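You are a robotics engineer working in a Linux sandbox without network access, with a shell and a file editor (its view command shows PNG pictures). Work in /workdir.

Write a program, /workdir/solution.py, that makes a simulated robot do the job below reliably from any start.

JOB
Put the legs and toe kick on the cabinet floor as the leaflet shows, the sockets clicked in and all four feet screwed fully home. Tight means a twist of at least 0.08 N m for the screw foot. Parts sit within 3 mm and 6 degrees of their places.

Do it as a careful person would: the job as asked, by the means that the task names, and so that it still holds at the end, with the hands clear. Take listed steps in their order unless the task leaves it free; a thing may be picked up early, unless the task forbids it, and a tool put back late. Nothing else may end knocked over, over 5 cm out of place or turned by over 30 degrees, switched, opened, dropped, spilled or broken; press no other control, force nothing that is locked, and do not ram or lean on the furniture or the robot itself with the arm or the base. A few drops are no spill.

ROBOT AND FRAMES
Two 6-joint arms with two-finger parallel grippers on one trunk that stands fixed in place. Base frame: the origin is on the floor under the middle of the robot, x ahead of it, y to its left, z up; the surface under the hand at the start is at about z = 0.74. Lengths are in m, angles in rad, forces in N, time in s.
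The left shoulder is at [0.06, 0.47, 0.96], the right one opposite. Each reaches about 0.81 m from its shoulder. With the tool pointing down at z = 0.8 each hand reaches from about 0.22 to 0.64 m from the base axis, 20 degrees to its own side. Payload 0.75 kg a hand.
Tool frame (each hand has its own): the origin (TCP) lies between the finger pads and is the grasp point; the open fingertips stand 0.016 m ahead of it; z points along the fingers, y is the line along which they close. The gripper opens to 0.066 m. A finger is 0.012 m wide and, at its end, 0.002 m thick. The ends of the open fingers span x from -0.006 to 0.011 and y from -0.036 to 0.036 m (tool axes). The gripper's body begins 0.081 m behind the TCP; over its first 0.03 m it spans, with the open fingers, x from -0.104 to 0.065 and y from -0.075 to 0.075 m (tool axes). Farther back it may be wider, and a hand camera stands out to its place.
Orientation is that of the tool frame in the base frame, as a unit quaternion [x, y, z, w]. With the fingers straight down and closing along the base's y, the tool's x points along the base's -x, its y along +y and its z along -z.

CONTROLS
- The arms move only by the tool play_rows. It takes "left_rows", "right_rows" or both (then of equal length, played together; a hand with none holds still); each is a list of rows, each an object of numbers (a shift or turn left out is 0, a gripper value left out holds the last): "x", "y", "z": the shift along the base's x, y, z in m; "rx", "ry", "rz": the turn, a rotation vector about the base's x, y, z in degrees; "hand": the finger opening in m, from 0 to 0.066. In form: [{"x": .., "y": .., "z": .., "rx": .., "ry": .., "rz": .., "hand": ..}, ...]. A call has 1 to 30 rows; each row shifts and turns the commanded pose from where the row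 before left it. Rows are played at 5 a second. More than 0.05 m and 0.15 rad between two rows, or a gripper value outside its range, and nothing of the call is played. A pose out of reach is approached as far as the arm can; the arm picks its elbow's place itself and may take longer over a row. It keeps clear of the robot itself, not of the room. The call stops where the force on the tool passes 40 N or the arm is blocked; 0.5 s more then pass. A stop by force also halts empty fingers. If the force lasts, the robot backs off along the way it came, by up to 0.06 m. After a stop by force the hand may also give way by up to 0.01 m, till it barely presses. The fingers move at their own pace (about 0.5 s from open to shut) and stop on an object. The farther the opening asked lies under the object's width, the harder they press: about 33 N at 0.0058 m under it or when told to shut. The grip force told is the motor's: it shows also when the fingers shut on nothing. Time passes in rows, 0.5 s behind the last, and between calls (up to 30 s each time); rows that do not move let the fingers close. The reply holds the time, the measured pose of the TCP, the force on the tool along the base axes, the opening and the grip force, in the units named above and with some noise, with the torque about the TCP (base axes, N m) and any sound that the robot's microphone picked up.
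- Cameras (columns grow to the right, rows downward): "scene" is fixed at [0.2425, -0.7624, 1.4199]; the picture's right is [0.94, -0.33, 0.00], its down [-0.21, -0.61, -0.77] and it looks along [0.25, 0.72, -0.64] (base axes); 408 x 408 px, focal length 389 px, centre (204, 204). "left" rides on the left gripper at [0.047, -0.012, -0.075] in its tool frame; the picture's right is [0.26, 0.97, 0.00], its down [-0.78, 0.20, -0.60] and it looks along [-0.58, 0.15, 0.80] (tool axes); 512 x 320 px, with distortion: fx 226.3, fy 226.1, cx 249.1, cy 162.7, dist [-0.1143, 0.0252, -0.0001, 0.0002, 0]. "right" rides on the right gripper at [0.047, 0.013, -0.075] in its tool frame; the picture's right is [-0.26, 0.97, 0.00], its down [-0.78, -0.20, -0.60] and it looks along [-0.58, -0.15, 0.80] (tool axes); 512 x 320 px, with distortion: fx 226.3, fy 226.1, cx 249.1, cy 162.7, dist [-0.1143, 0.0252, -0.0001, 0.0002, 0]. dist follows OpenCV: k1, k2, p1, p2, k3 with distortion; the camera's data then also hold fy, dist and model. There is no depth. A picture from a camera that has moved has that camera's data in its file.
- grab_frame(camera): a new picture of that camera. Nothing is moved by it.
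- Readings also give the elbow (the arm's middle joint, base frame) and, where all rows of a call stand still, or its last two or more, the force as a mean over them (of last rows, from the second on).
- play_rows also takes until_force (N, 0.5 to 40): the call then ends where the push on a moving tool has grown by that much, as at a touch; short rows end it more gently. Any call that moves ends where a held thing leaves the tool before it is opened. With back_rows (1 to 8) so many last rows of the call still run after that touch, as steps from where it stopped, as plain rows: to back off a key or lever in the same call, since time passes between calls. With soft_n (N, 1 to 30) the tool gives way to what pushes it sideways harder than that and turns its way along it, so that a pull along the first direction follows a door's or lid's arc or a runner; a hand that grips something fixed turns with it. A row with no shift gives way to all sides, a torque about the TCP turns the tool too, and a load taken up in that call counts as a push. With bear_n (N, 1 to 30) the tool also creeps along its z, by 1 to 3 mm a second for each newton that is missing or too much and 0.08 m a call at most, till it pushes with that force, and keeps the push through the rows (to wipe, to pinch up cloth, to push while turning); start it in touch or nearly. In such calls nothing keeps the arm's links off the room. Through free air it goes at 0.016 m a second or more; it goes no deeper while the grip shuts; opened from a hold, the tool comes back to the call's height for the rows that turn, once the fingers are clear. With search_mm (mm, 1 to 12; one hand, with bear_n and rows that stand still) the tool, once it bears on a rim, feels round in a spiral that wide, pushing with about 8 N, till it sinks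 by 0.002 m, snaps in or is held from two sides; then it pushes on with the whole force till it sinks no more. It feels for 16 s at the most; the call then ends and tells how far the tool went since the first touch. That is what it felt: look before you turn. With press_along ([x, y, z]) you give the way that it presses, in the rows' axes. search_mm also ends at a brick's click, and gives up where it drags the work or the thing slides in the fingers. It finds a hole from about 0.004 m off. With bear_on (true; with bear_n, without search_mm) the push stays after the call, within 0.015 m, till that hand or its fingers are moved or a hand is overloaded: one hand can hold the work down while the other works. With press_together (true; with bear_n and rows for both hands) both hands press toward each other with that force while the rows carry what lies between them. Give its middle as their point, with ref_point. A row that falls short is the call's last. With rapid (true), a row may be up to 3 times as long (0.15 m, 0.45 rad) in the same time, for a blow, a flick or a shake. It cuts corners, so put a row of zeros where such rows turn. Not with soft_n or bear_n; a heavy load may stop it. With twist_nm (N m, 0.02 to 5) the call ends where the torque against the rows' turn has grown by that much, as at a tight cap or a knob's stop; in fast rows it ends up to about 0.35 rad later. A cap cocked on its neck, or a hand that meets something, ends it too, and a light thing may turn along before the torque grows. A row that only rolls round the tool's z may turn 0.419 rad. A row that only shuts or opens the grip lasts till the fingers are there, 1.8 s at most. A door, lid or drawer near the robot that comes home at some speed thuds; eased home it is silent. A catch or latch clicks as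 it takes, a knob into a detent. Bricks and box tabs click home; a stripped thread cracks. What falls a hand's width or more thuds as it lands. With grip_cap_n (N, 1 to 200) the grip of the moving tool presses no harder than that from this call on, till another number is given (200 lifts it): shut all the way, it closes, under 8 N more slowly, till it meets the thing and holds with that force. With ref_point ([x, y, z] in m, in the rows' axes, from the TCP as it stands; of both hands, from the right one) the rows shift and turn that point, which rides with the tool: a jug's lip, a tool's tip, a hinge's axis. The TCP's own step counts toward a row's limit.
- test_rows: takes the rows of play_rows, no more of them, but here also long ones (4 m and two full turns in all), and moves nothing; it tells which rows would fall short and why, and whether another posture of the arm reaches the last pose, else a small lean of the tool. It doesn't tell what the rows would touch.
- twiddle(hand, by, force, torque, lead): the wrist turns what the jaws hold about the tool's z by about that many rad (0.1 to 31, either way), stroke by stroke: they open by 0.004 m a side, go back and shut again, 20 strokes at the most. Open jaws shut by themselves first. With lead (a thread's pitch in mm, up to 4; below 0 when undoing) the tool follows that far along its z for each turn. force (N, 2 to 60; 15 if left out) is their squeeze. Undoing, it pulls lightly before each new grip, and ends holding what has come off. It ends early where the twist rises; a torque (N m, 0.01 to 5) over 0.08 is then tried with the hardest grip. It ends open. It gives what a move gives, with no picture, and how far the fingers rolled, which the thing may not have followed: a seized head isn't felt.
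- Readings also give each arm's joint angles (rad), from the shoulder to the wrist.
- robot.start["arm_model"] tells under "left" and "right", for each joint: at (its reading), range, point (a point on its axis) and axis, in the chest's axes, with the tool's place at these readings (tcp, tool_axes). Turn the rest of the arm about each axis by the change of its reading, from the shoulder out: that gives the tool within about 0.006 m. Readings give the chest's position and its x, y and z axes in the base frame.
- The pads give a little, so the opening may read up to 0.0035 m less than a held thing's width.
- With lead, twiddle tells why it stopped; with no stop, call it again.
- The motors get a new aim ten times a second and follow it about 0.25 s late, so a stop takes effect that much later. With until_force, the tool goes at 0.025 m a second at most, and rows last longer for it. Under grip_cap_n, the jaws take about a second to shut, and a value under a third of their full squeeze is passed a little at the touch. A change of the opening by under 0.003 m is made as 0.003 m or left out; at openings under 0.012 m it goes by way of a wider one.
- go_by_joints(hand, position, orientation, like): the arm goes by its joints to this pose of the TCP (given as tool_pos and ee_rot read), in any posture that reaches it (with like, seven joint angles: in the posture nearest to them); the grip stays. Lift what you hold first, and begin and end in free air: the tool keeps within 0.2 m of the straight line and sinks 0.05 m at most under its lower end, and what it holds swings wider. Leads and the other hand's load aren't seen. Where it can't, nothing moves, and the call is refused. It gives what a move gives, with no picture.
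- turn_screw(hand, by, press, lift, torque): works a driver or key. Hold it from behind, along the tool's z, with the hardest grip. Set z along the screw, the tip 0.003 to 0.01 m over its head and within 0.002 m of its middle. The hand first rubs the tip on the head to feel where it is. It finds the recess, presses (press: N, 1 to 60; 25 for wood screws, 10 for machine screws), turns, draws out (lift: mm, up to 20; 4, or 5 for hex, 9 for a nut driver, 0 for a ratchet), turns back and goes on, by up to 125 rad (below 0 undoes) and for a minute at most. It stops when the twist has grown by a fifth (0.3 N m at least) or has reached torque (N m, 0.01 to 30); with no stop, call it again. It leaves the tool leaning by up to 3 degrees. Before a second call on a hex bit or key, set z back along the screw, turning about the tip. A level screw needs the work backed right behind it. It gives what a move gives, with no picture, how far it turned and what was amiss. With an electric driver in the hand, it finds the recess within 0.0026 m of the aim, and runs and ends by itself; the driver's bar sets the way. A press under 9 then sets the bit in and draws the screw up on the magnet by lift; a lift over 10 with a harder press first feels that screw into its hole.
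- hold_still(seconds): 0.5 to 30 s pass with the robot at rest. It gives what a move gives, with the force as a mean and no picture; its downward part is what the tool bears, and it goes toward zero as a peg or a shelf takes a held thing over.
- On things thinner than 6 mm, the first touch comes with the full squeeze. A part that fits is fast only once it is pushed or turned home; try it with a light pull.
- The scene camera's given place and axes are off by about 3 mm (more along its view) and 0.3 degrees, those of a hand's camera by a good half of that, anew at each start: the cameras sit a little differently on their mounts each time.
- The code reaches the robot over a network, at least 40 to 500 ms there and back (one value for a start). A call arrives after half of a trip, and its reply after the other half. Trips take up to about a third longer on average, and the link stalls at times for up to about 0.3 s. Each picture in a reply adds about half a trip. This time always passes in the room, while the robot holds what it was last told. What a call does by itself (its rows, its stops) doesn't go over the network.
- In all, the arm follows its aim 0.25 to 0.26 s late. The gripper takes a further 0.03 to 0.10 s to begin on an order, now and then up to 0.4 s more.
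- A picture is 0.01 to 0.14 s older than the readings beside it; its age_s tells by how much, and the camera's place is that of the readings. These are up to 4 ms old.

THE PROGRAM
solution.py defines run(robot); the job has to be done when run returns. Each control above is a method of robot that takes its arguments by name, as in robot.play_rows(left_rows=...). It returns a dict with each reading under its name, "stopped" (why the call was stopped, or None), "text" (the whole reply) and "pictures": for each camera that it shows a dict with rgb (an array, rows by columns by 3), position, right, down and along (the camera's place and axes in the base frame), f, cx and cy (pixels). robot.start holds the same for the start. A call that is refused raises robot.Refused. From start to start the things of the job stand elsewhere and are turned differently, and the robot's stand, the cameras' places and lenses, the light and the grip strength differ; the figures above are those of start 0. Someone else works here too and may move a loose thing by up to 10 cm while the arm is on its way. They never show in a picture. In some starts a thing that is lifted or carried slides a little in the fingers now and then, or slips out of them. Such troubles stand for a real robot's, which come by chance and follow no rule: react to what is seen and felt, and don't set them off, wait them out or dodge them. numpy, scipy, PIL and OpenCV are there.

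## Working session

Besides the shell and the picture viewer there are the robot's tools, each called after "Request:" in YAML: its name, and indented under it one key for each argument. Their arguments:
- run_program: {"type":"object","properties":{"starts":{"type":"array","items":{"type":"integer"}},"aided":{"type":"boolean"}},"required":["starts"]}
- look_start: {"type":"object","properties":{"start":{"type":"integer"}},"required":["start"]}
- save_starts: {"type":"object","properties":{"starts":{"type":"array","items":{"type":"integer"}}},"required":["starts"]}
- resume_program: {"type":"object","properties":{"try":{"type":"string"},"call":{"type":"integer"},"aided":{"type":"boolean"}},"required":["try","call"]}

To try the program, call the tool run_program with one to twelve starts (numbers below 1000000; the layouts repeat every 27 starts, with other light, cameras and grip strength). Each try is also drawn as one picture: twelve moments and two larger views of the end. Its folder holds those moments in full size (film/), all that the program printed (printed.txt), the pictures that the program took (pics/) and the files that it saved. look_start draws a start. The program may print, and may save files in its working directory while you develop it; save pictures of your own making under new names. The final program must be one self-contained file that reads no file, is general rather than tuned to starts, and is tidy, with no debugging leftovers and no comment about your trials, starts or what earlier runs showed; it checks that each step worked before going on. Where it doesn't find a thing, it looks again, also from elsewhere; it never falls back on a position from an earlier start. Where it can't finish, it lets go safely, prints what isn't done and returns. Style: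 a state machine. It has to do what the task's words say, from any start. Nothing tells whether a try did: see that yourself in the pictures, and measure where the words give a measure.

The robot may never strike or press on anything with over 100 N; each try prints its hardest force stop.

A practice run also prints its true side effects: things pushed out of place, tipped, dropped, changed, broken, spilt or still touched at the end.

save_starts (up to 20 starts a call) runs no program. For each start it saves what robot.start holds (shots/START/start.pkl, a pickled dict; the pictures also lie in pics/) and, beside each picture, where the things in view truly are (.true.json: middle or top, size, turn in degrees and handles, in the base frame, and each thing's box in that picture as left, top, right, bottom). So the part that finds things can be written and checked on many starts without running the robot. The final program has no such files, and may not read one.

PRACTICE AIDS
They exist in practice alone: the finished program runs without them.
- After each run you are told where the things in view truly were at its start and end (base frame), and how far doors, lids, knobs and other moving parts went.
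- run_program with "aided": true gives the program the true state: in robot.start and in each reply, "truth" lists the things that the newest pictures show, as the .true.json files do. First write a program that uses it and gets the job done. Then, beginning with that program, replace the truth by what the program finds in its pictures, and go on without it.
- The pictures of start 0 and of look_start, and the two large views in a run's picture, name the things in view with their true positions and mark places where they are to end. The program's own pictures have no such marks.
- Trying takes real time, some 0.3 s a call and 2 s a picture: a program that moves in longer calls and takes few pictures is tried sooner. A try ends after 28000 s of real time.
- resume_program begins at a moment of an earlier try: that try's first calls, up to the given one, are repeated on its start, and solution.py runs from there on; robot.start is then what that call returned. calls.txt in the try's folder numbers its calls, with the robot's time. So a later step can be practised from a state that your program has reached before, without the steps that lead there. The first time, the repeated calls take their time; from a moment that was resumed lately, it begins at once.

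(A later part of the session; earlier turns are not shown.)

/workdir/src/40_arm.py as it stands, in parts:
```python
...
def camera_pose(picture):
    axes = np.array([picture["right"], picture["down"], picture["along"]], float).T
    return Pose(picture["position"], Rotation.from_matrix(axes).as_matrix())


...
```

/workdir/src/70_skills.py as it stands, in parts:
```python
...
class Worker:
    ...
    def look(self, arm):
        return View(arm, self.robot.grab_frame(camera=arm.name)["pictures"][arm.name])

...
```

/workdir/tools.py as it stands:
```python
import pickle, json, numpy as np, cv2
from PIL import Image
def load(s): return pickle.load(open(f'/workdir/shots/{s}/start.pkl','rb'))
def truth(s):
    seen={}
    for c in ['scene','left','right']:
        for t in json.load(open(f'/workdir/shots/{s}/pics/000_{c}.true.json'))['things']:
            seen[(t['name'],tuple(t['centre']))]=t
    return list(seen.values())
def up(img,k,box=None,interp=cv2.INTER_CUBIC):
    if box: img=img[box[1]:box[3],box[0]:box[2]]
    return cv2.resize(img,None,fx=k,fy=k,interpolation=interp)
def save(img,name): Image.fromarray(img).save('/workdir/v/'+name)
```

View /workdir/runs/033_start2/film.png

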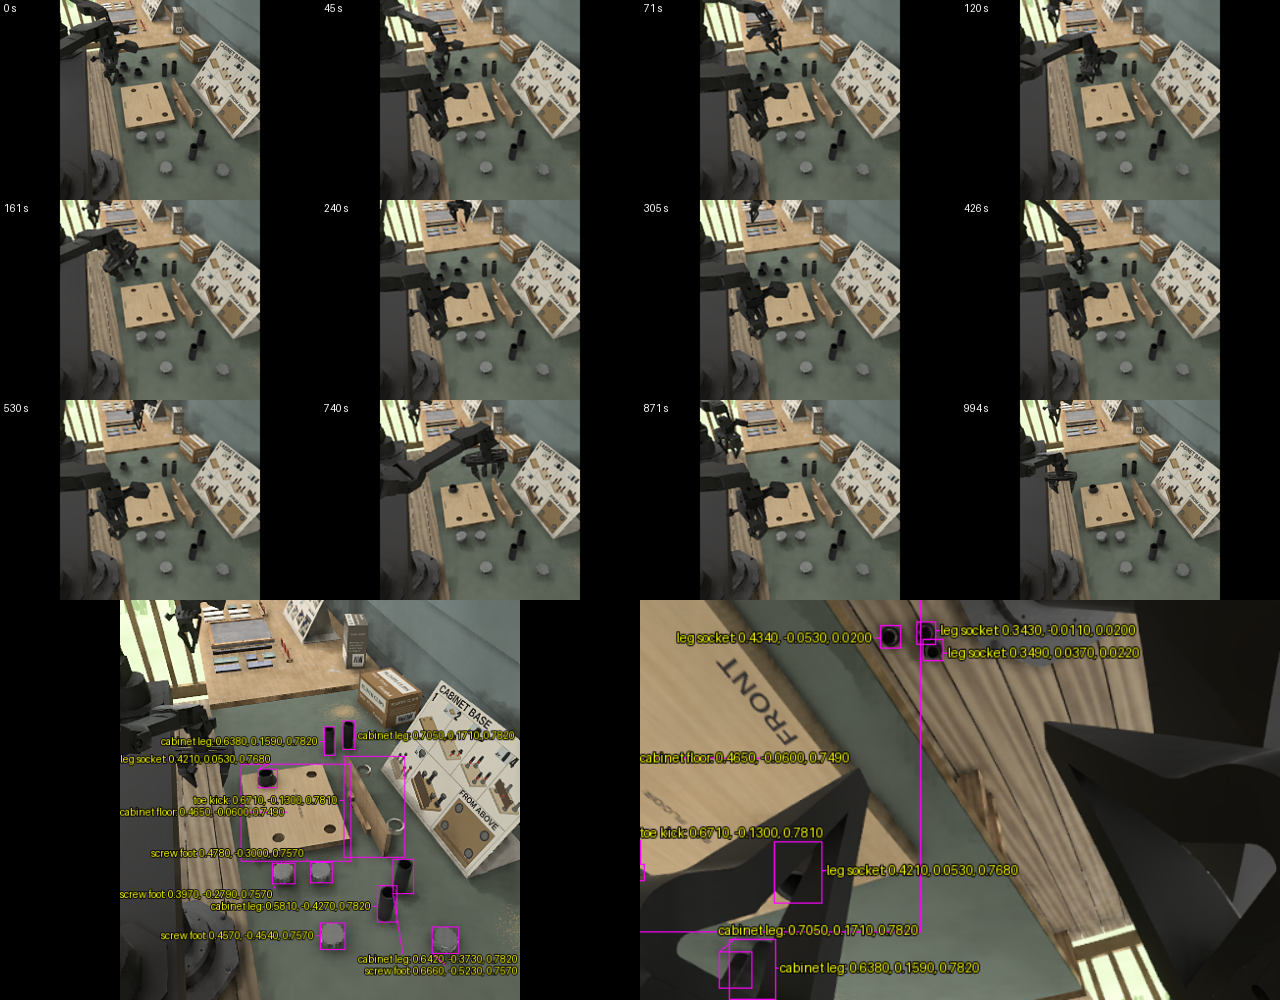

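```bash
cd /workdir && cat > /tmp/t.py <<'EOF'
from tools import *
ims=[]
for s in range(27):
    p=load(s)['pictures']['scene']; 
    xs,ys=np.arange(.95,.1,-.004),np.arange(.75,-.75,-.004)
    P=np.stack(np.meshgrid(xs,ys,indexing='ij')+(np.full((len(xs),len(ys)),.74),),-1)-np.array(p['position'])
    d=P@np.array(p['along']); u=P@np.array(p['right'])/d*p['f']+p['cx']-.5; v=P@np.array(p['down'])/d*p['f']+p['cy']-.5
    im=cv2.remap(p['rgb'],u.astype(np.float32),v.astype(np.float32),cv2.INTER_LINEAR); im=(255*(im/255.)**.7).astype(np.uint8)
    for x in (.2,.25,.3,.35):
        r=int(round((.95-x)/.004)); im[r,::6]=(255,0,0) if x!=.3 else (255,255,0)
    cv2.putText(im,str(s),(4,16),0,.6,(255,255,0),2); ims.append(im)
ims.append(ims[0]*0)
save(np.vstack([np.hstack(ims[i:i+4]) for i in range(0,28,4)]),'a.png')
EOF
python /tmp/t.py
```

```text
(no output)
```

View /workdir/v/a.png

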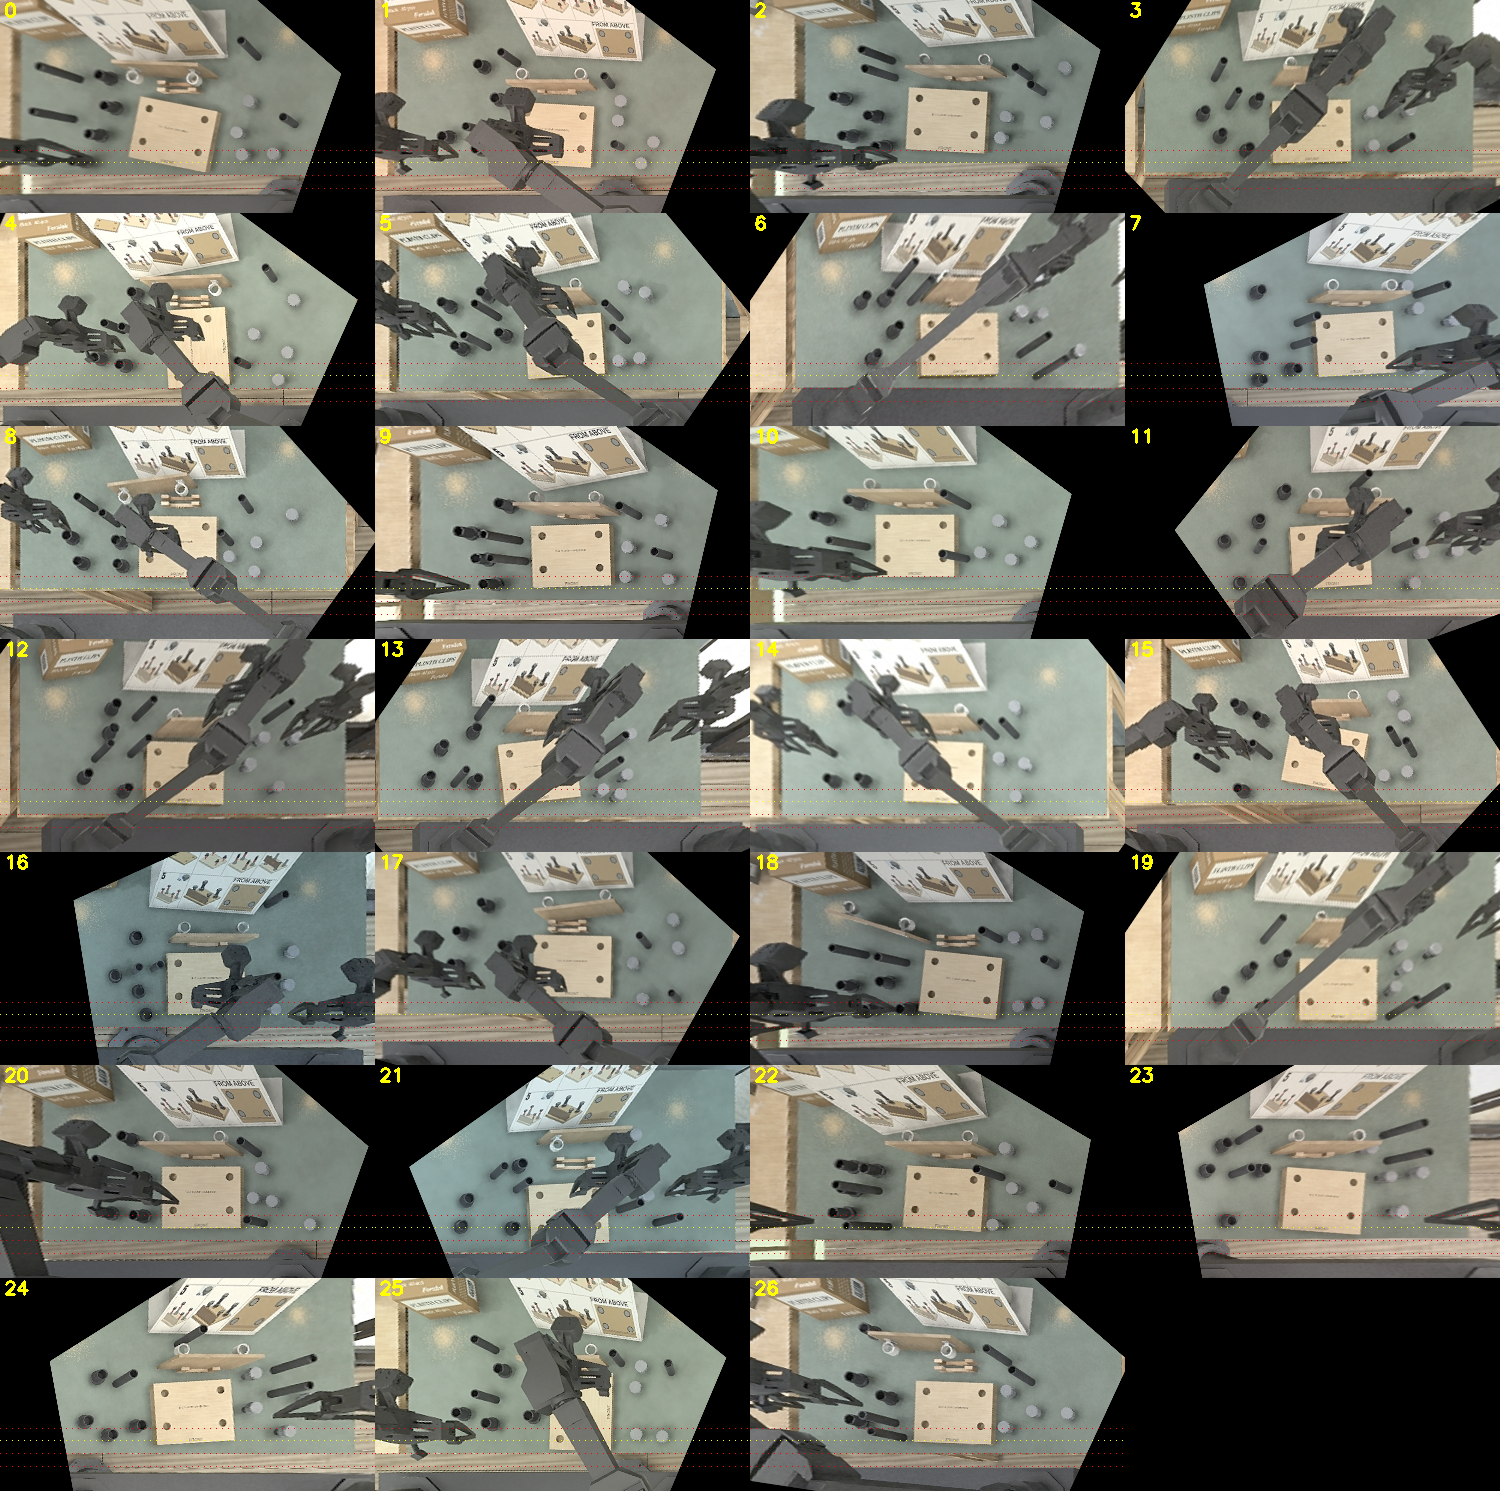

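```bash
cd /workdir && for r in 033_start0 033_start3 033_start6 033_start7; do echo == $r; grep -B9 "PRINT" runs/$r/log.txt | cut -c1-150 | grep -v "^--" ; done
```

```text
== 033_start0
  #117 t364 r 28  p [300.3 -24.  851.3] F [3.1 4.5 6.3] M [-32.  16.   3.] o66.1 
  =fit_part#118 <[300.6 -30.4 757. ] y0.0 l0.0> share 0.72 n 65
  > approach R <[300.6 -30.4 792. ] y-120.0 l0.0> #118
    #119 t366 r 4  p [298.7 -24.  806.8] F [2.2 4.8 5.2] M [-33.  14.   8.] o66.1 
    #120 t368 r 5  p [297.8 -24.2 791.8] F [1.7 3.7 4.5] M [-33.  10.   6.] o66.1 
    =settle#120 1.0
  #121 t369 r 4  p [297.7 -24.5 791.4] F [ -5.6 -10.5   4.2] M [ 31. -15.   0.] o39.5 
  #122 t371 r 3  p [296.9 -26.1 807.7] F [-0.6 -3.2 -8.5] M [ 35. -15.  -4.] o39.5 
> insert R 1 #122
PRINT SOCKETS: the seat of a socket is out of reach
  #194 t551 r 5  p [332.4 -68.3 836.5] F [-1.2 -0.4 -9.2] M [ 22. -10.  -1.] o65.5 
  > check_seated R socket 1 #194
    =fit_floor#195 <[404.8  28.  739.9] y-100.8 l0.1> share 1.00 n 185
    =fit_part#195 <[335.6 -69.7 746.1] y-100.8 l0.1> share 0.78 n 71
    = <[335.2 -70.7 747.8] y-100.8 l0.1>
STEP SOCKETS call 195 t551 cpu13
> pick L socket@<[304.5 386.  739.5] y0.0 l0.0> <[304.5 386.  774.5] y165.0 l0.0> #195
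  #196 t558 r 27  p [ 305.4 -413.1 1027.8] F [11.4  3.9  3. ] M [ -4. -29.  -1.] o65.5 
  #197 t563 l 21  p [305.  389.2 830.6] F [1.3 0.7 7.9] M [19. 39. -6.] o65.8 
PRINT SOCKETS: the socket is not where it was
    = True
  #428 t1097 r 4  p [313.8 -78.9 831.4] F [ -6.8 -10.2  -3.2] M [ 35. -15.   0.] o30.4 
  #429 t1098 r 4  p [314.7 -78.2 831.4] F [ 2.7  4.4 -0.2] M [-34.  21.   0.] o66.1 
  #430 t1100 r 5  p [316.8 -77.9 879.1] F [ 0.9  1.9 -7.4] M [23. -9. -6.] o66.1 
  > check_seated R leg 1 #430
    =fit_floor#431 <[379.9  12.7 739.8] y-98.8 l0.1> share 1.00 n 131
    =fit_part#431 <[312.9 -88.4 762.6] y-98.8 l0.1> share 0.48 n 65
    = <[313.6 -88.3 762.9] y-98.8 l0.1>
STEP KICK call 431 t1100 cpu19
PRINT KICK: the toe kick cannot be brought into reach
  #462 t1206 l 3  p [ 319.5  227.2 1020.9] F [ 12.  -12.    3.8] M [19. 34.  1.] o66.1 
  > read_scene [12] #463
    =spot_kick#463 <[643.3  21.8 740. ] y87.4 l0.0>
    =fit_part#463 <[ 327.6 -245.4  740.3] y0.0 l0.0> share 0.76 n 88
    =fit_part#463 <[ 412.4 -223.8  739.7] y0.0 l0.0> share 0.72 n 115
    =fit_part#463 <[ 329.9 -362.3  739.8] y0.0 l0.0> share 0.88 n 99
    =fit_part#463 <[ 529.8 -270.6  739.9] y0.0 l0.0> share 0.74 n 256
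    = True
STEP KICK call 463 t1206 cpu26
PRINT KICK: the toe kick cannot be brought into reach
== 033_start3
STEP SOCKETS call 122 t353 cpu10
> pick L socket@<[380.5 381.5 738.6] y0.0 l0.0> <[380.5 381.5 773.6] y165.0 l0.0> #122
  #123 t359 l 23  p [385.4 379.5 830.7] F [ 3.6 -1.5  7.7] M [ 8. 34. -1.] o65.8 
  =fit_part#124 <[381.2 381.2 738.8] y0.0 l0.0> share 0.75 n 67
  > approach L <[381.2 381.2 773.8] y165.0 l0.0> #124
    #125 t361 l 4  p [383.3 379.3 784.5] F [ 3.4 -0.2  5.4] M [13. 35. -3.] o65.8 
    #126 t363 l 5  p [383.  380.3 771.5] F [ 2.9 -0.8  6.3] M [ 12.  33. -14.] o65.8 
    =settle#126 0.5
  #127 t364 l 4  p [382.9 380.5 771.5] F [-0.6 -0.3  6.7] M [ 4. -1.  5.] o47.5 
PRINT SOCKETS: the left hand missed the socket
> pick L socket@<[466.4 448.  738.5] y0.0 l0.0> <[466.4 448.  773.5] y180.0 l0.0> #211
  #212 t585 l 29  p [470.6 446.6 831.4] F [ 3.2 -0.4  4.9] M [ 3. 34. -6.] o65.8 
  =fit_part#213 <[466.3 448.2 738.5] y0.0 l0.0> share 0.72 n 65
  > approach L <[466.3 448.2 773.5] y180.0 l0.0> #213
    #214 t588 l 4  p [468.4 447.2 785.3] F [ 4.9 -0.9  5.9] M [ 6. 35. -9.] o65.8 
    #215 t589 l 5  p [466.1 447.3 770.9] F [-14.8  -0.3   4.8] M [3. 9. 0.] o65.8 
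      #216 t591 l 3  p [468.1 447.3 770.9] F [-13.6   0.1   5.1] M [-1. 28.  7.] o65.8 
    =settle#216 0.8
  #217 t592 l 4  p [469.7 447.3 770.8] F [-11.6  -0.1   3.1] M [ -1. -19.   7.] o54.2 
PRINT SOCKETS: the left hand missed the socket
  > approach L <[593.7  81.3 810. ] y-96.5 l40.7> #406
    #407 t1025 l 4  p [596.9  89.2 817. ] F [-27.6  14.1   3.5] M [-16. -22.  22.] o36.0 
    #408 t1027 l 4  p [597.1  80.4 809.9] F [-28.6  13.8   4. ] M [-15. -25.  24.] o36.0 
    =settle#408 1.2
  #409 t1028 l 4  p [594.2  77.7 809.2] F [-15.4   8.2   5.4] M [-9. 24. 13.] o12.0 
  #410 t1030 l 4  p [592.   79.5 823.7] F [  2.8  -1.6 -12. ] M [ -7. -15.  27.] o11.5 
> stand_kick L <[580. 360. 740.] y-90.0 l0.0> #410
  #411 t1035 l 21  p [585.4 421.2 874.4] F [21.6  2.2 -7.8] M [ 40. -21.  23.] o11.5 
  #412 t1037 l 9  p [586.7 421.  851.9] F [-7.6 -1.2 -0.9] M [ 15. -29.  23.] o0.0 stopped in row 5 (left hand): the held thing left the tool; the com
PRINT KICK: the toe kick slipped out of the left hand
  =lower#793 0.6
  #794 t1904 r 4  p [327.9  -1.7 784.6] F [-0.9 -2.8  4.3] M [-1. 15. -2.] o66.0 
  #795 t1906 r 6  p [327.5  -2.6 834.7] F [-1.8 -3.6 -8.4] M [ 40. -16.   0.] o66.0 
STEP FEET call 795 t1906 cpu34
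> pick L foot@<[330.   0. 758.] y0.0 l0.0> <[330.   0. 791.] y-165.0 l0.0> #795
  #796 t1913 r 30  p [ 300.4 -423.2 1020.6] F [12.8  4.1  3.2] M [  3. -37.  -2.] o66.0 
  #797 t1915 r 3  p [ 299.9 -423.3 1020.5] F [12.7  3.7  0.7] M [  5. -49.   2.] o66.0 
  #798 t1922 l 30  p [328.9  -3.  863.3] F [-12.1  22.4   0. ] M [ 9. -9. -4.] o66.0 
  #799 t1923 l 5  p [329.7  -4.8 846. ] F [ 3.8 -5.2  6.1] M [31. 24.  0.] o66.0 
PRINT FEET: the foot is not where it was
== 033_start6
  #78 t254 l 3  p [463.3 195.3 838.1] F [-1.2 -0.2  4.5] M [27. 25.  0.] o65.9 
  =fit_part#79 <[464.5 194.3 739.2] y0.0 l0.0> share 0.63 n 56
  > approach L <[464.5 194.3 774.2] y150.0 l0.0> #79
    #80 t256 l 4  p [462.7 195.7 792. ] F [ 3.1 -1.3  5.2] M [ 8. 33. -1.] o65.9 
    #81 t258 l 5  p [462.7 194.8 776.3] F [ 2.3 -2.2  4.9] M [24. 26. -3.] o65.9 
    =settle#81 1.4
  #82 t259 l 4  p [462.7 195.3 775.9] F [ 3.3 -2.8  6.1] M [31. 13. -3.] o38.9 
  #83 t261 l 3  p [461.1 196.2 791.2] F [ 4.3 -2.5 -8.8] M [ -8. -28.  -1.] o38.9 
> insert L 0 #83
PRINT SOCKETS: the seat of a socket is out of reach
  #147 t414 l 22  p [575.8 238.4 835.7] F [ 3.1 -1.5  5.5] M [ 9. 34.  0.] o65.6 
  =fit_part#148 <[591.7 230.5 736.8] y0.0 l0.0> share 0.48 n 44
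  > approach L <[591.7 230.5 771.8] y165.0 l15.0> #148
    #149 t416 l 5  p [587.3 233.6 786.8] F [-17.5   7.9   5.1] M [ 5. 27. -1.] o65.6 
    #150 t418 l 5  p [594.  233.6 775.4] F [-2.9  2.   4.3] M [10. 34.  3.] o65.6 
      #151 t419 l 3  p [588.8 235.8 771.7] F [ 2.5 -1.8  4.5] M [  3. -12.   4.] o65.6 
      #152 t420 l 3  p [591.  233.9 772.1] F [-16.5   6.9   3.3] M [ 6.  7. -6.] o65.6 
    =settle#152 1.0
  #153 t422 l 4  p [591.4 233.9 772.2] F [-17.9   7.3   3.8] M [-3. -6.  0.] o53.7 
PRINT SOCKETS: the left hand missed the socket
  #202 t558 l 30  p [ 296.7  417.3 1025. ] F [11.5 -3.6  1.6] M [-15. -33.   4.] o65.9 
  #203 t559 l 1  p [ 296.5  417.4 1024.9] F [10.1 -2.1  0. ] M [-14. -31.   2.] o65.9 
  #204 t566 r 28  p [326.5 -48.7 844.4] F [-6.3 -9.4  2.4] M [ -4. -13.   6.] o65.9 
  =fit_part#205 <[331.3 -46.6 757.2] y0.0 l0.0> share 0.71 n 63
  > approach R <[331.3 -46.6 792.2] y-120.0 l0.0> #205
    #206 t567 r 4  p [330.  -48.2 803.5] F [0.5 2.8 6.1] M [-41.  11.  11.] o65.9 
    #207 t569 r 5  p [329.8 -51.6 787.2] F [-6.6 -8.2  2.2] M [22. -7. -3.] o65.9 
    =settle#207 1.5
  #208 t570 r 4  p [330.2 -51.9 787.2] F [-5.8 -8.   3.2] M [ 39. -16.  -5.] o54.3 
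PRINT SOCKETS: the right hand missed the socket
  #241 t670 l 30  p [ 296.6  416.9 1023.9] F [11.6 -3.6  2.3] M [  4. -35.   1.] o65.9 
  #242 t672 l 4  p [ 295.5  417.8 1023.7] F [11.7 -3.9  3.5] M [14. 17.  1.] o65.9 
  #243 t678 r 28  p [332.1 -51.3 846.9] F [2.4 2.3 6.1] M [-28.  31.  -4.] o65.9 
  =fit_part#244 <[332.4 -47.  757.2] y0.0 l0.0> share 0.75 n 67
  > approach R <[332.4 -47.  792.2] y-120.0 l0.0> #244
    #245 t680 r 4  p [330.9 -50.2 801.8] F [2.1 2.6 5.1] M [-40.  13.   5.] o65.9 
    #246 t681 r 5  p [330.9 -51.1 788.2] F [-1.9 -2.7  5.3] M [-32.  26.  -6.] o65.9 
    =settle#246 0.8
  #247 t683 r 4  p [331.2 -50.7 788.3] F [-3.  -5.2  5.2] M [36.  1.  1.] o47.0 
PRINT SOCKETS: the right hand missed the socket
== 033_start7
  #119 t368 l 30  p [376.9 330.7 982.1] F [-12.7   5.1  -4.5] M [ -3. -43.   1.] o66.0 
  #120 t375 l 30  p [400.6 218.9 866.8] F [-15.8  11.1   0.6] M [-10. -37.   3.] o66.0 
  #121 t377 l 8  p [400.1 216.2 816.6] F [-1.7  1.5  5.3] M [16. 37.  1.] o66.0 
  =fit_part#122 <[362.8 224.8 738.5] y0.0 l0.0> share 0.63 n 46
  > approach L <[362.8 224.8 773.5] y-15.0 l35.0> #122
    #123 t380 l 4  p [374.3 224.3 776.5] F [ 17.2 -10.   -8.6] M [27. 27. -6.] o66.0 
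    #124 t381 l 4  p [367.4 225.8 768.7] F [15.4 -8.7 -8.3] M [ 26.  27. -10.] o66.0 
    =settle#124 0.2
  #125 t383 l 4  p [366.5 224.9 768.9] F [ 15.2 -10.3  -1.3] M [ 30.  29. -12.] o53.8 
PRINT SOCKETS: the left hand missed the socket
  #202 t607 r 22  p [ 306.3 -417.6 1020.4] F [8.9 3.2 3.3] M [-9. -5. -2.] o66.0 
  #203 t614 l 30  p [594.9 241.8 821.5] F [ 2.6 -1.8  5.9] M [ 13.  42. -13.] o66.0 
  #204 t615 l 1  p [594.5 241.9 820.5] F [ 3.1 -1.2  5.8] M [ 15.  36. -12.] o66.0 
  =fit_part#205 <[618.5 231.7 739.5] y0.0 l0.0> share 0.62 n 61
  > approach L <[618.5 231.7 774.5] y150.0 l35.0> #205
    #206 t617 l 4  p [614.7 234.  785.8] F [-13.    7.1   6.7] M [ 8. 43. -6.] o66.0 
    #207 t619 l 5  p [621.4 230.3 774. ] F [-13.6   4.7   6.5] M [ 12.  38. -10.] o66.0 
    =settle#207 1.1
  #208 t621 l 4  p [622.5 229.7 774.1] F [-15.6   6.2   4.8] M [-12. -22.   5.] o53.6 
PRINT SOCKETS: the left hand missed the socket
    #497 t1239 r 3  p [ 309.3 -120.8  859. ] F [1.2 1.6 6.5] M [-43.  10.  -3.] o30.1 
  =settle#497 0.6
    #498 t1240 r 4  p [ 308.7 -121.3  855.2] F [1.5 1.5 8.8] M [-37.  30.  -8.] o30.1 
    #499 t1242 r 4  p [ 309.1 -120.6  855.1] F [-0.1 -0.1 17.2] M [-64.  56. -10.] o30.1 
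  =lower#499 29.6
  > push_home R <[ 306.1 -126.7  824.5] y-120.1 l10.7> 29.6 #499
    = False
  #500 t1244 r 4  p [ 309.1 -120.3  855.3] F [-0.9  0.2 -2.1] M [ 10. -11.   8.] o30.1 
  #501 t1246 r 4  p [ 308.2 -122.1  859.9] F [ 0.2 -1.2 -9.9] M [ 38. -17.   9.] o30.1 
PRINT LEGS: the leg does not go in
> pick R foot@<[ 634.9 -337.7  740.2] y0.0 l0.0> <[ 634.9 -337.7  773.2] y-165.0 l15.0> #762
  #763 t1872 r 30  p [ 626.5 -338.5  867.5] F [-19.   -4.8   1.4] M [-2. 44. -2.] o66.0 
  #764 t1874 r 5  p [ 628.1 -338.9  831.1] F [3.5 0.3 4.8] M [-3. 42.  2.] o66.0 
  =fit_part#765 <[ 634.2 -336.7  740.3] y0.0 l0.0> share 0.82 n 47
  > approach R <[ 634.2 -336.7  773.3] y-165.0 l15.0> #765
    #766 t1876 r 4  p [ 636.1 -337.   785.3] F [-19.1  -5.3   5.5] M [-5. 44.  2.] o66.0 
    #767 t1878 r 4  p [ 640.8 -334.2  776.1] F [-20.3  -4.4   4.8] M [-10.  35.  -2.] o66.0 
    =settle#767 0.7
  #768 t1879 r 4  p [ 641.1 -333.   776.2] F [-18.4  -4.8   4.1] M [ 2. 25. -2.] o0.0 
PRINT FEET: the right hand missed the foot
```

```bash
cd /workdir; ls; wc -l src/*; cat src/00* src/10* src/20* 2>/dev/null
```

```text
dev
exp
lay.py
mk.py
off.py
pics
plansim.py
runs
sheet.py
shots
solution.py
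src
start0
tools.py
v
  111 src/10_geometry.py
  196 src/20_shapes.py
  244 src/40_arm.py
  200 src/50_vision.py
  116 src/55_finders.py
  322 src/60_plan.py
  428 src/70_skills.py
  180 src/80_job.py
 1797 total
"""Fit four sockets, four legs, the toe kick and four screw feet to the cabinet floor.

The hand cameras find the things, and the floor's known outline serves to calibrate the arms.
A state machine (class Job) then works through the leaflet's steps and checks each of them.
Units are metres, radians and newtons; poses are in the base frame unless named otherwise.
"""
from enum import Enum, auto
from functools import lru_cache
from itertools import islice, product

import cv2
import numpy as np
from scipy.optimize import least_squares
from scipy.spatial.transform import Rotation

TABLE = 0.74
UP = np.array([0.0, 0.0, 1.0])
DOWN = np.diag([-1.0, 1.0, -1.0])


class Trouble(Exception):
    """A step did not work; the state machine takes stock and tries again."""


# ---------------------------------------------------------------- poses

def rot_x(angle):
    c, s = np.cos(angle), np.sin(angle)
    return np.array([[1, 0, 0], [0, c, -s], [0, s, c]])


def rot_y(angle):
    c, s = np.cos(angle), np.sin(angle)
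    return np.array([[c, 0, s], [0, 1, 0], [-s, 0, c]])


def rot_z(angle):
    c, s = np.cos(angle), np.sin(angle)
    return np.array([[c, -s, 0], [s, c, 0], [0, 0, 1]])


def matrix_of(turn):
    return cv2.Rodrigues(np.array(turn, float))[0]


def turn_of(matrix):
    return Rotation.from_matrix(matrix).as_rotvec()


def length(vectors):
    return np.linalg.norm(vectors, axis=-1)


def unit(vectors):
    return vectors / np.maximum(length(vectors), 1e-12)[..., None]


def wrap(angle):
    return (angle + np.pi) % (2 * np.pi) - np.pi


def circle(count):
    """Level unit vectors, evenly spread."""
    angles = np.arange(count) * 2 * np.pi / count
    return np.c_[np.cos(angles), np.sin(angles), np.zeros(count)]


def lattice(*axes):
    """All combinations of the values given for each coordinate."""
    return np.stack(np.meshgrid(*axes, indexing="ij"), -1).reshape(-1, len(axes)).astype(float)


class Pose:
    """A place p and an orientation R; `pose @ x` carries another pose or points along."""

    def __init__(self, p, R=np.eye(3)):
        self.p, self.R = np.array(p, float), R

    def __matmul__(self, other):
        if isinstance(other, Pose):
            return Pose(self @ other.p, self.R @ other.R)
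        return np.asarray(other) @ self.R.T + self.p

    @property
    def inverse(self):
        return Pose(-self.R.T @ self.p, self.R.T)

    @property
    def yaw(self):
        return np.arctan2(self.R[1, 0], self.R[0, 0])

    @property
    def lean(self):
        """Angle between the own z axis and the vertical."""
        return np.arccos(np.clip(self.R[2, 2], -1, 1))

    def shifted(self, shift):
        return Pose(self.p + shift, self.R)

    def nudged(self, twist):
        """Shifted by twist[:3] and turned about its own origin by twist[3:]."""
        return Pose(self.p + twist[:3], matrix_of(twist[3:]) @ self.R)

    def way_to(self, other):
        return np.r_[other.p - self.p, turn_of(other.R @ self.R.T)]


def upright(x, y, z=TABLE, yaw=0.0):
    return Pose([x, y, z], rot_z(yaw))


# ---------------------------------------------------------------- shapes

class Cylinder:
    def __init__(self, radius, low, high, x=0.0, y=0.0):
        self.radius, self.half = radius, (high - low) / 2
        self.middle = np.array([x, y, (low + high) / 2])
        levels = np.linspace(-self.half, self.half, 2 + int(self.half / 0.008))
        self.skin = np.vstack([self.middle + circle(16) * radius + z * UP for z in levels])

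    def distance(self, points):
        d = points - self.middle
        return box_distance(np.stack([length(d[..., :2]) - self.radius, abs(d[..., 2]) - self.half], -1))

    def crossed(self, eye, rays):
        """Which of the rays from the eye meet the solid."""
        eye = eye - self.middle
        square = (rays[:, :2] ** 2).sum(1) + 1e-18
        nearest = -(rays[:, :2] @ eye[:2]) / square
        room = nearest ** 2 - (eye[:2] @ eye[:2] - self.radius ** 2) / square
        chord = np.sqrt(np.maximum(room, 0))
        caps = (np.array([[-self.half], [self.half]]) - eye[2]) / (rays[:, 2] + 1e-12)
        return np.maximum(nearest - chord, caps.min(0)) < np.minimum(nearest + chord, caps.max(0))

    def edges(self, eye):
        """Points of the silhouette, their tangents and directions that lead out of the solid."""
        eye, around, found = eye - self.middle, circle(48), []
        for sign in (-1, 1):
            rim = around * self.radius + sign * self.half * UP
            keep = (around @ eye > self.radius) != (sign * eye[2] > self.half)
            found.append((rim[keep], np.cross(UP, around[keep]), around[keep] + sign * UP))
        if length(eye[:2]) > 1.05 * self.radius:
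            levels = np.arange(0.002 - self.half, self.half - 0.001, 0.003)[:, None]
            for sign in (-1, 1):
                out = rot_z(sign * np.arccos(self.radius / length(eye[:2]))) @ unit(eye * [1, 1, 0])
                side = out * self.radius + levels * UP
                found.append((side, 0 * side + UP, 0 * side + out))
        points, tangents, outward = map(np.vstack, zip(*found))
        return points + self.middle, tangents, outward


class Box:
    def __init__(self, low, high):
        self.middle, self.half = np.add(low, high) / 2, np.subtract(high, low) / 2
        self.skin = self.middle + lattice(*[np.linspace(-h, h, 2 + int(h / 0.01)) for h in self.half])

    def distance(self, points):
        return box_distance(abs(points - self.middle) - self.half)

    def crossed(self, eye, rays):
        walls = (np.array([-self.half, self.half])[:, None] + self.middle - eye) / (rays + 1e-12)
        return walls.min(0).max(1) < walls.max(0).min(1)

    def edges(self, eye):
        eye, axes, found = eye - self.middle, np.eye(3), []
        for along, first, second in product(range(3), (-1, 1), (-1, 1)):
            i, j = (along + 1) % 3, (along + 2) % 3
            if (first * eye[i] > self.half[i]) != (second * eye[j] > self.half[j]):
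                out = first * axes[i] + second * axes[j]
                steps = np.arange(0.003 - self.half[along], self.half[along] - 0.002, 0.004)[:, None]
                edge = out * self.half + steps * axes[along]
                found.append((edge, 0 * edge + axes[along], 0 * edge + out))
        points, tangents, outward = map(np.vstack, zip(*found))
        return points + self.middle, tangents, outward


def box_distance(beyond):
    """Signed distance, from how far a point lies beyond each pair of faces."""
    return length(np.maximum(beyond, 0)) + np.minimum(beyond.max(-1), 0)


def across(eye, points, tangents, outward):
    """For edge points, the outward direction square to both the edge and the line of sight."""
    normals = unit(np.cross(tangents, points - eye))
    return normals * np.sign((normals * outward).sum(1))[:, None]


class Shape:
    """A union of boxes and upright cylinders, with its origin at the bottom."""

    def __init__(self, name, pieces, grip_width=0.0, ribs=0.0):
        self.name, self.pieces, self.grip_width = name, pieces, grip_width
        self.ribs = ribs   # how far the true outline strays from that of the pieces
        self.skin = np.vstack([piece.skin for piece in pieces])
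        self.height = self.skin[:, 2].max()
        self.radius = length(self.skin[:, :2]).max()

    def distance(self, points):
        return np.min([piece.distance(points) for piece in self.pieces], 0)

    def outline(self, eye):
        """The silhouette as seen from the eye: points and outward normals."""
        points, tangents, outward = map(np.vstack, zip(*[piece.edges(eye) for piece in self.pieces]))
        normals = across(eye, points, tangents, outward)
        rays = points + 0.0007 * normals - eye
        free = ~np.any([piece.crossed(eye, rays) for piece in self.pieces], 0)
        return points[free], normals[free]


HOLES = np.array([[-0.11, -0.05, 0], [0.11, -0.05, 0], [-0.11, 0.08, 0], [0.11, 0.08, 0]])
FLOOR_HALF = np.array([0.152, 0.12, 0.0])
FLOOR_THICKNESS = 0.018
HOLE_RADIUS = 0.0146


class FloorShape(Shape):
    """The floor, told by the edges of its top face; its FRONT edge lies toward -y."""

    def __init__(self):
        super().__init__("cabinet floor", [Box(-FLOOR_HALF, FLOOR_HALF + FLOOR_THICKNESS * UP)])
        points, outward = [], []
        for sign in (-1, 1):
            for side, out in ((lattice(np.arange(-0.146, 0.147, 0.004), [sign * FLOOR_HALF[1]], [0]), [0, sign, 0]),
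                              (lattice([sign * FLOOR_HALF[0]], np.arange(-0.114, 0.115, 0.004), [0]), [sign, 0, 0])):
                points.append(side)
                outward.append(0 * side + out)
        for hole in HOLES:
            points.append(hole + HOLE_RADIUS * circle(32))
            outward.append(-circle(32))
        self.rim, self.outward = np.vstack(points) + FLOOR_THICKNESS * UP, np.vstack(outward)

    def outline(self, eye):
        return self.rim, across(eye, self.rim, np.cross(UP, self.outward), self.outward)


class Part(Shape):
    """A small round part: (radius, low, high) steps along its axis, and a bore in its top."""

    def __init__(self, name, steps, bore, grip_height, ribs=0.0):
        super().__init__(name, [Cylinder(*step) for step in steps], 2 * steps[-1][0], ribs)
        self.bore, self.grip_height = bore, grip_height

    def outline(self, eye):
        points, normals = super().outline(eye)
        if self.bore and eye[2] > self.height:
            rim = self.bore * circle(32) + self.height * UP
            points = np.vstack([points, rim])
            normals = np.vstack([normals, across(eye, rim, np.cross(UP, circle(32)), circle(32))])
        return points, normals


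class Taper:
    """The hull between two sets of corners; it only serves as something that moves."""

    def __init__(self, first, second):
        self.skin = np.linspace(first, second, 7).reshape(-1, 3)


def fingers(opening):
    """Blade and knuckle of both fingers, in the tool frame."""
    def section(half_width, inner, outer, z, sign):
        return lattice([-half_width, 0, half_width], sign * (opening / 2 + np.array([inner, outer])), [z])

    return [Taper(section(*first, sign), section(*second, sign)) for sign in (-1, 1) for first, second in (
        ((0.0065, 0.0005, 0.0027, 0.0172), (0.021, 0.002, 0.021, -0.045)),
        ((0.027, 0.002, 0.024, -0.046), (0.027, 0.002, 0.024, -0.08)))]


@lru_cache
def hand_shape(opening):
    return Shape("hand", fingers(opening) + [
        Box([-0.025, -0.075, -0.1], [0.025, 0.075, -0.078]), Box([0.03, -0.035, -0.095], [0.065, 0.035, -0.072]),
        Box([-0.104, -0.025, -0.14], [-0.03, 0.025, -0.095]), Box([-0.04, -0.029, -0.23], [0.04, 0.029, -0.1])])


class Thing:
    """A shape at a pose."""

    def __init__(self, shape, pose):
        self.shape, self.pose = shape, pose

    @property
    def skin(self):
        return self.pose @ self.shape.skin

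    def distance(self, points):
        return self.shape.distance(self.pose.inverse @ points)


RING_OFFSET, RING_LOW, RING_HIGH = 0.0365, 0.044, 0.058

FLOOR = FloorShape()
SOCKET = Part("socket", [(0.014, 0, 0.010), (0.028, 0.010, 0.015), (0.020, 0.015, 0.041)], 0.0165, 0.035)
LEG = Part("leg", [(0.016, 0, 0.085)], 0.0125, 0.070)
FOOT = Part("foot", [(0.011, 0, 0.018), (0.0224, 0.018, 0.034)], 0, 0.033, ribs=0.0013)
KICK = Shape("toe kick", [Box([-0.152, -0.006, 0], [0.152, 0.006, 0.082])]
             + [Cylinder(0.0215, RING_LOW, RING_HIGH, x, RING_OFFSET) for x in HOLES[:2, 0]], 0.012)

# Where each kind of part ends up, over its hole in the floor's frame, and how deep it goes in.
SEAT_HEIGHT = {SOCKET: 0.008, LEG: 0.023, FOOT: 0.099}
SEAT_DEPTH = {SOCKET: 0.010, LEG: 0.026, FOOT: 0.009}
THREAD_LENGTH, THREAD_TURN = 0.009, 6 * np.pi
KICK_SEAT = Pose([0, HOLES[0, 1] - RING_OFFSET, FLOOR_THICKNESS])
KICK_RISE = SEAT_HEIGHT[LEG] + LEG.height - FLOOR_THICKNESS - RING_LOW   # where its rings leave the legs
RING_MOUTHS = np.array([[x, RING_OFFSET, RING_LOW] for x in HOLES[:2, 0]])
```

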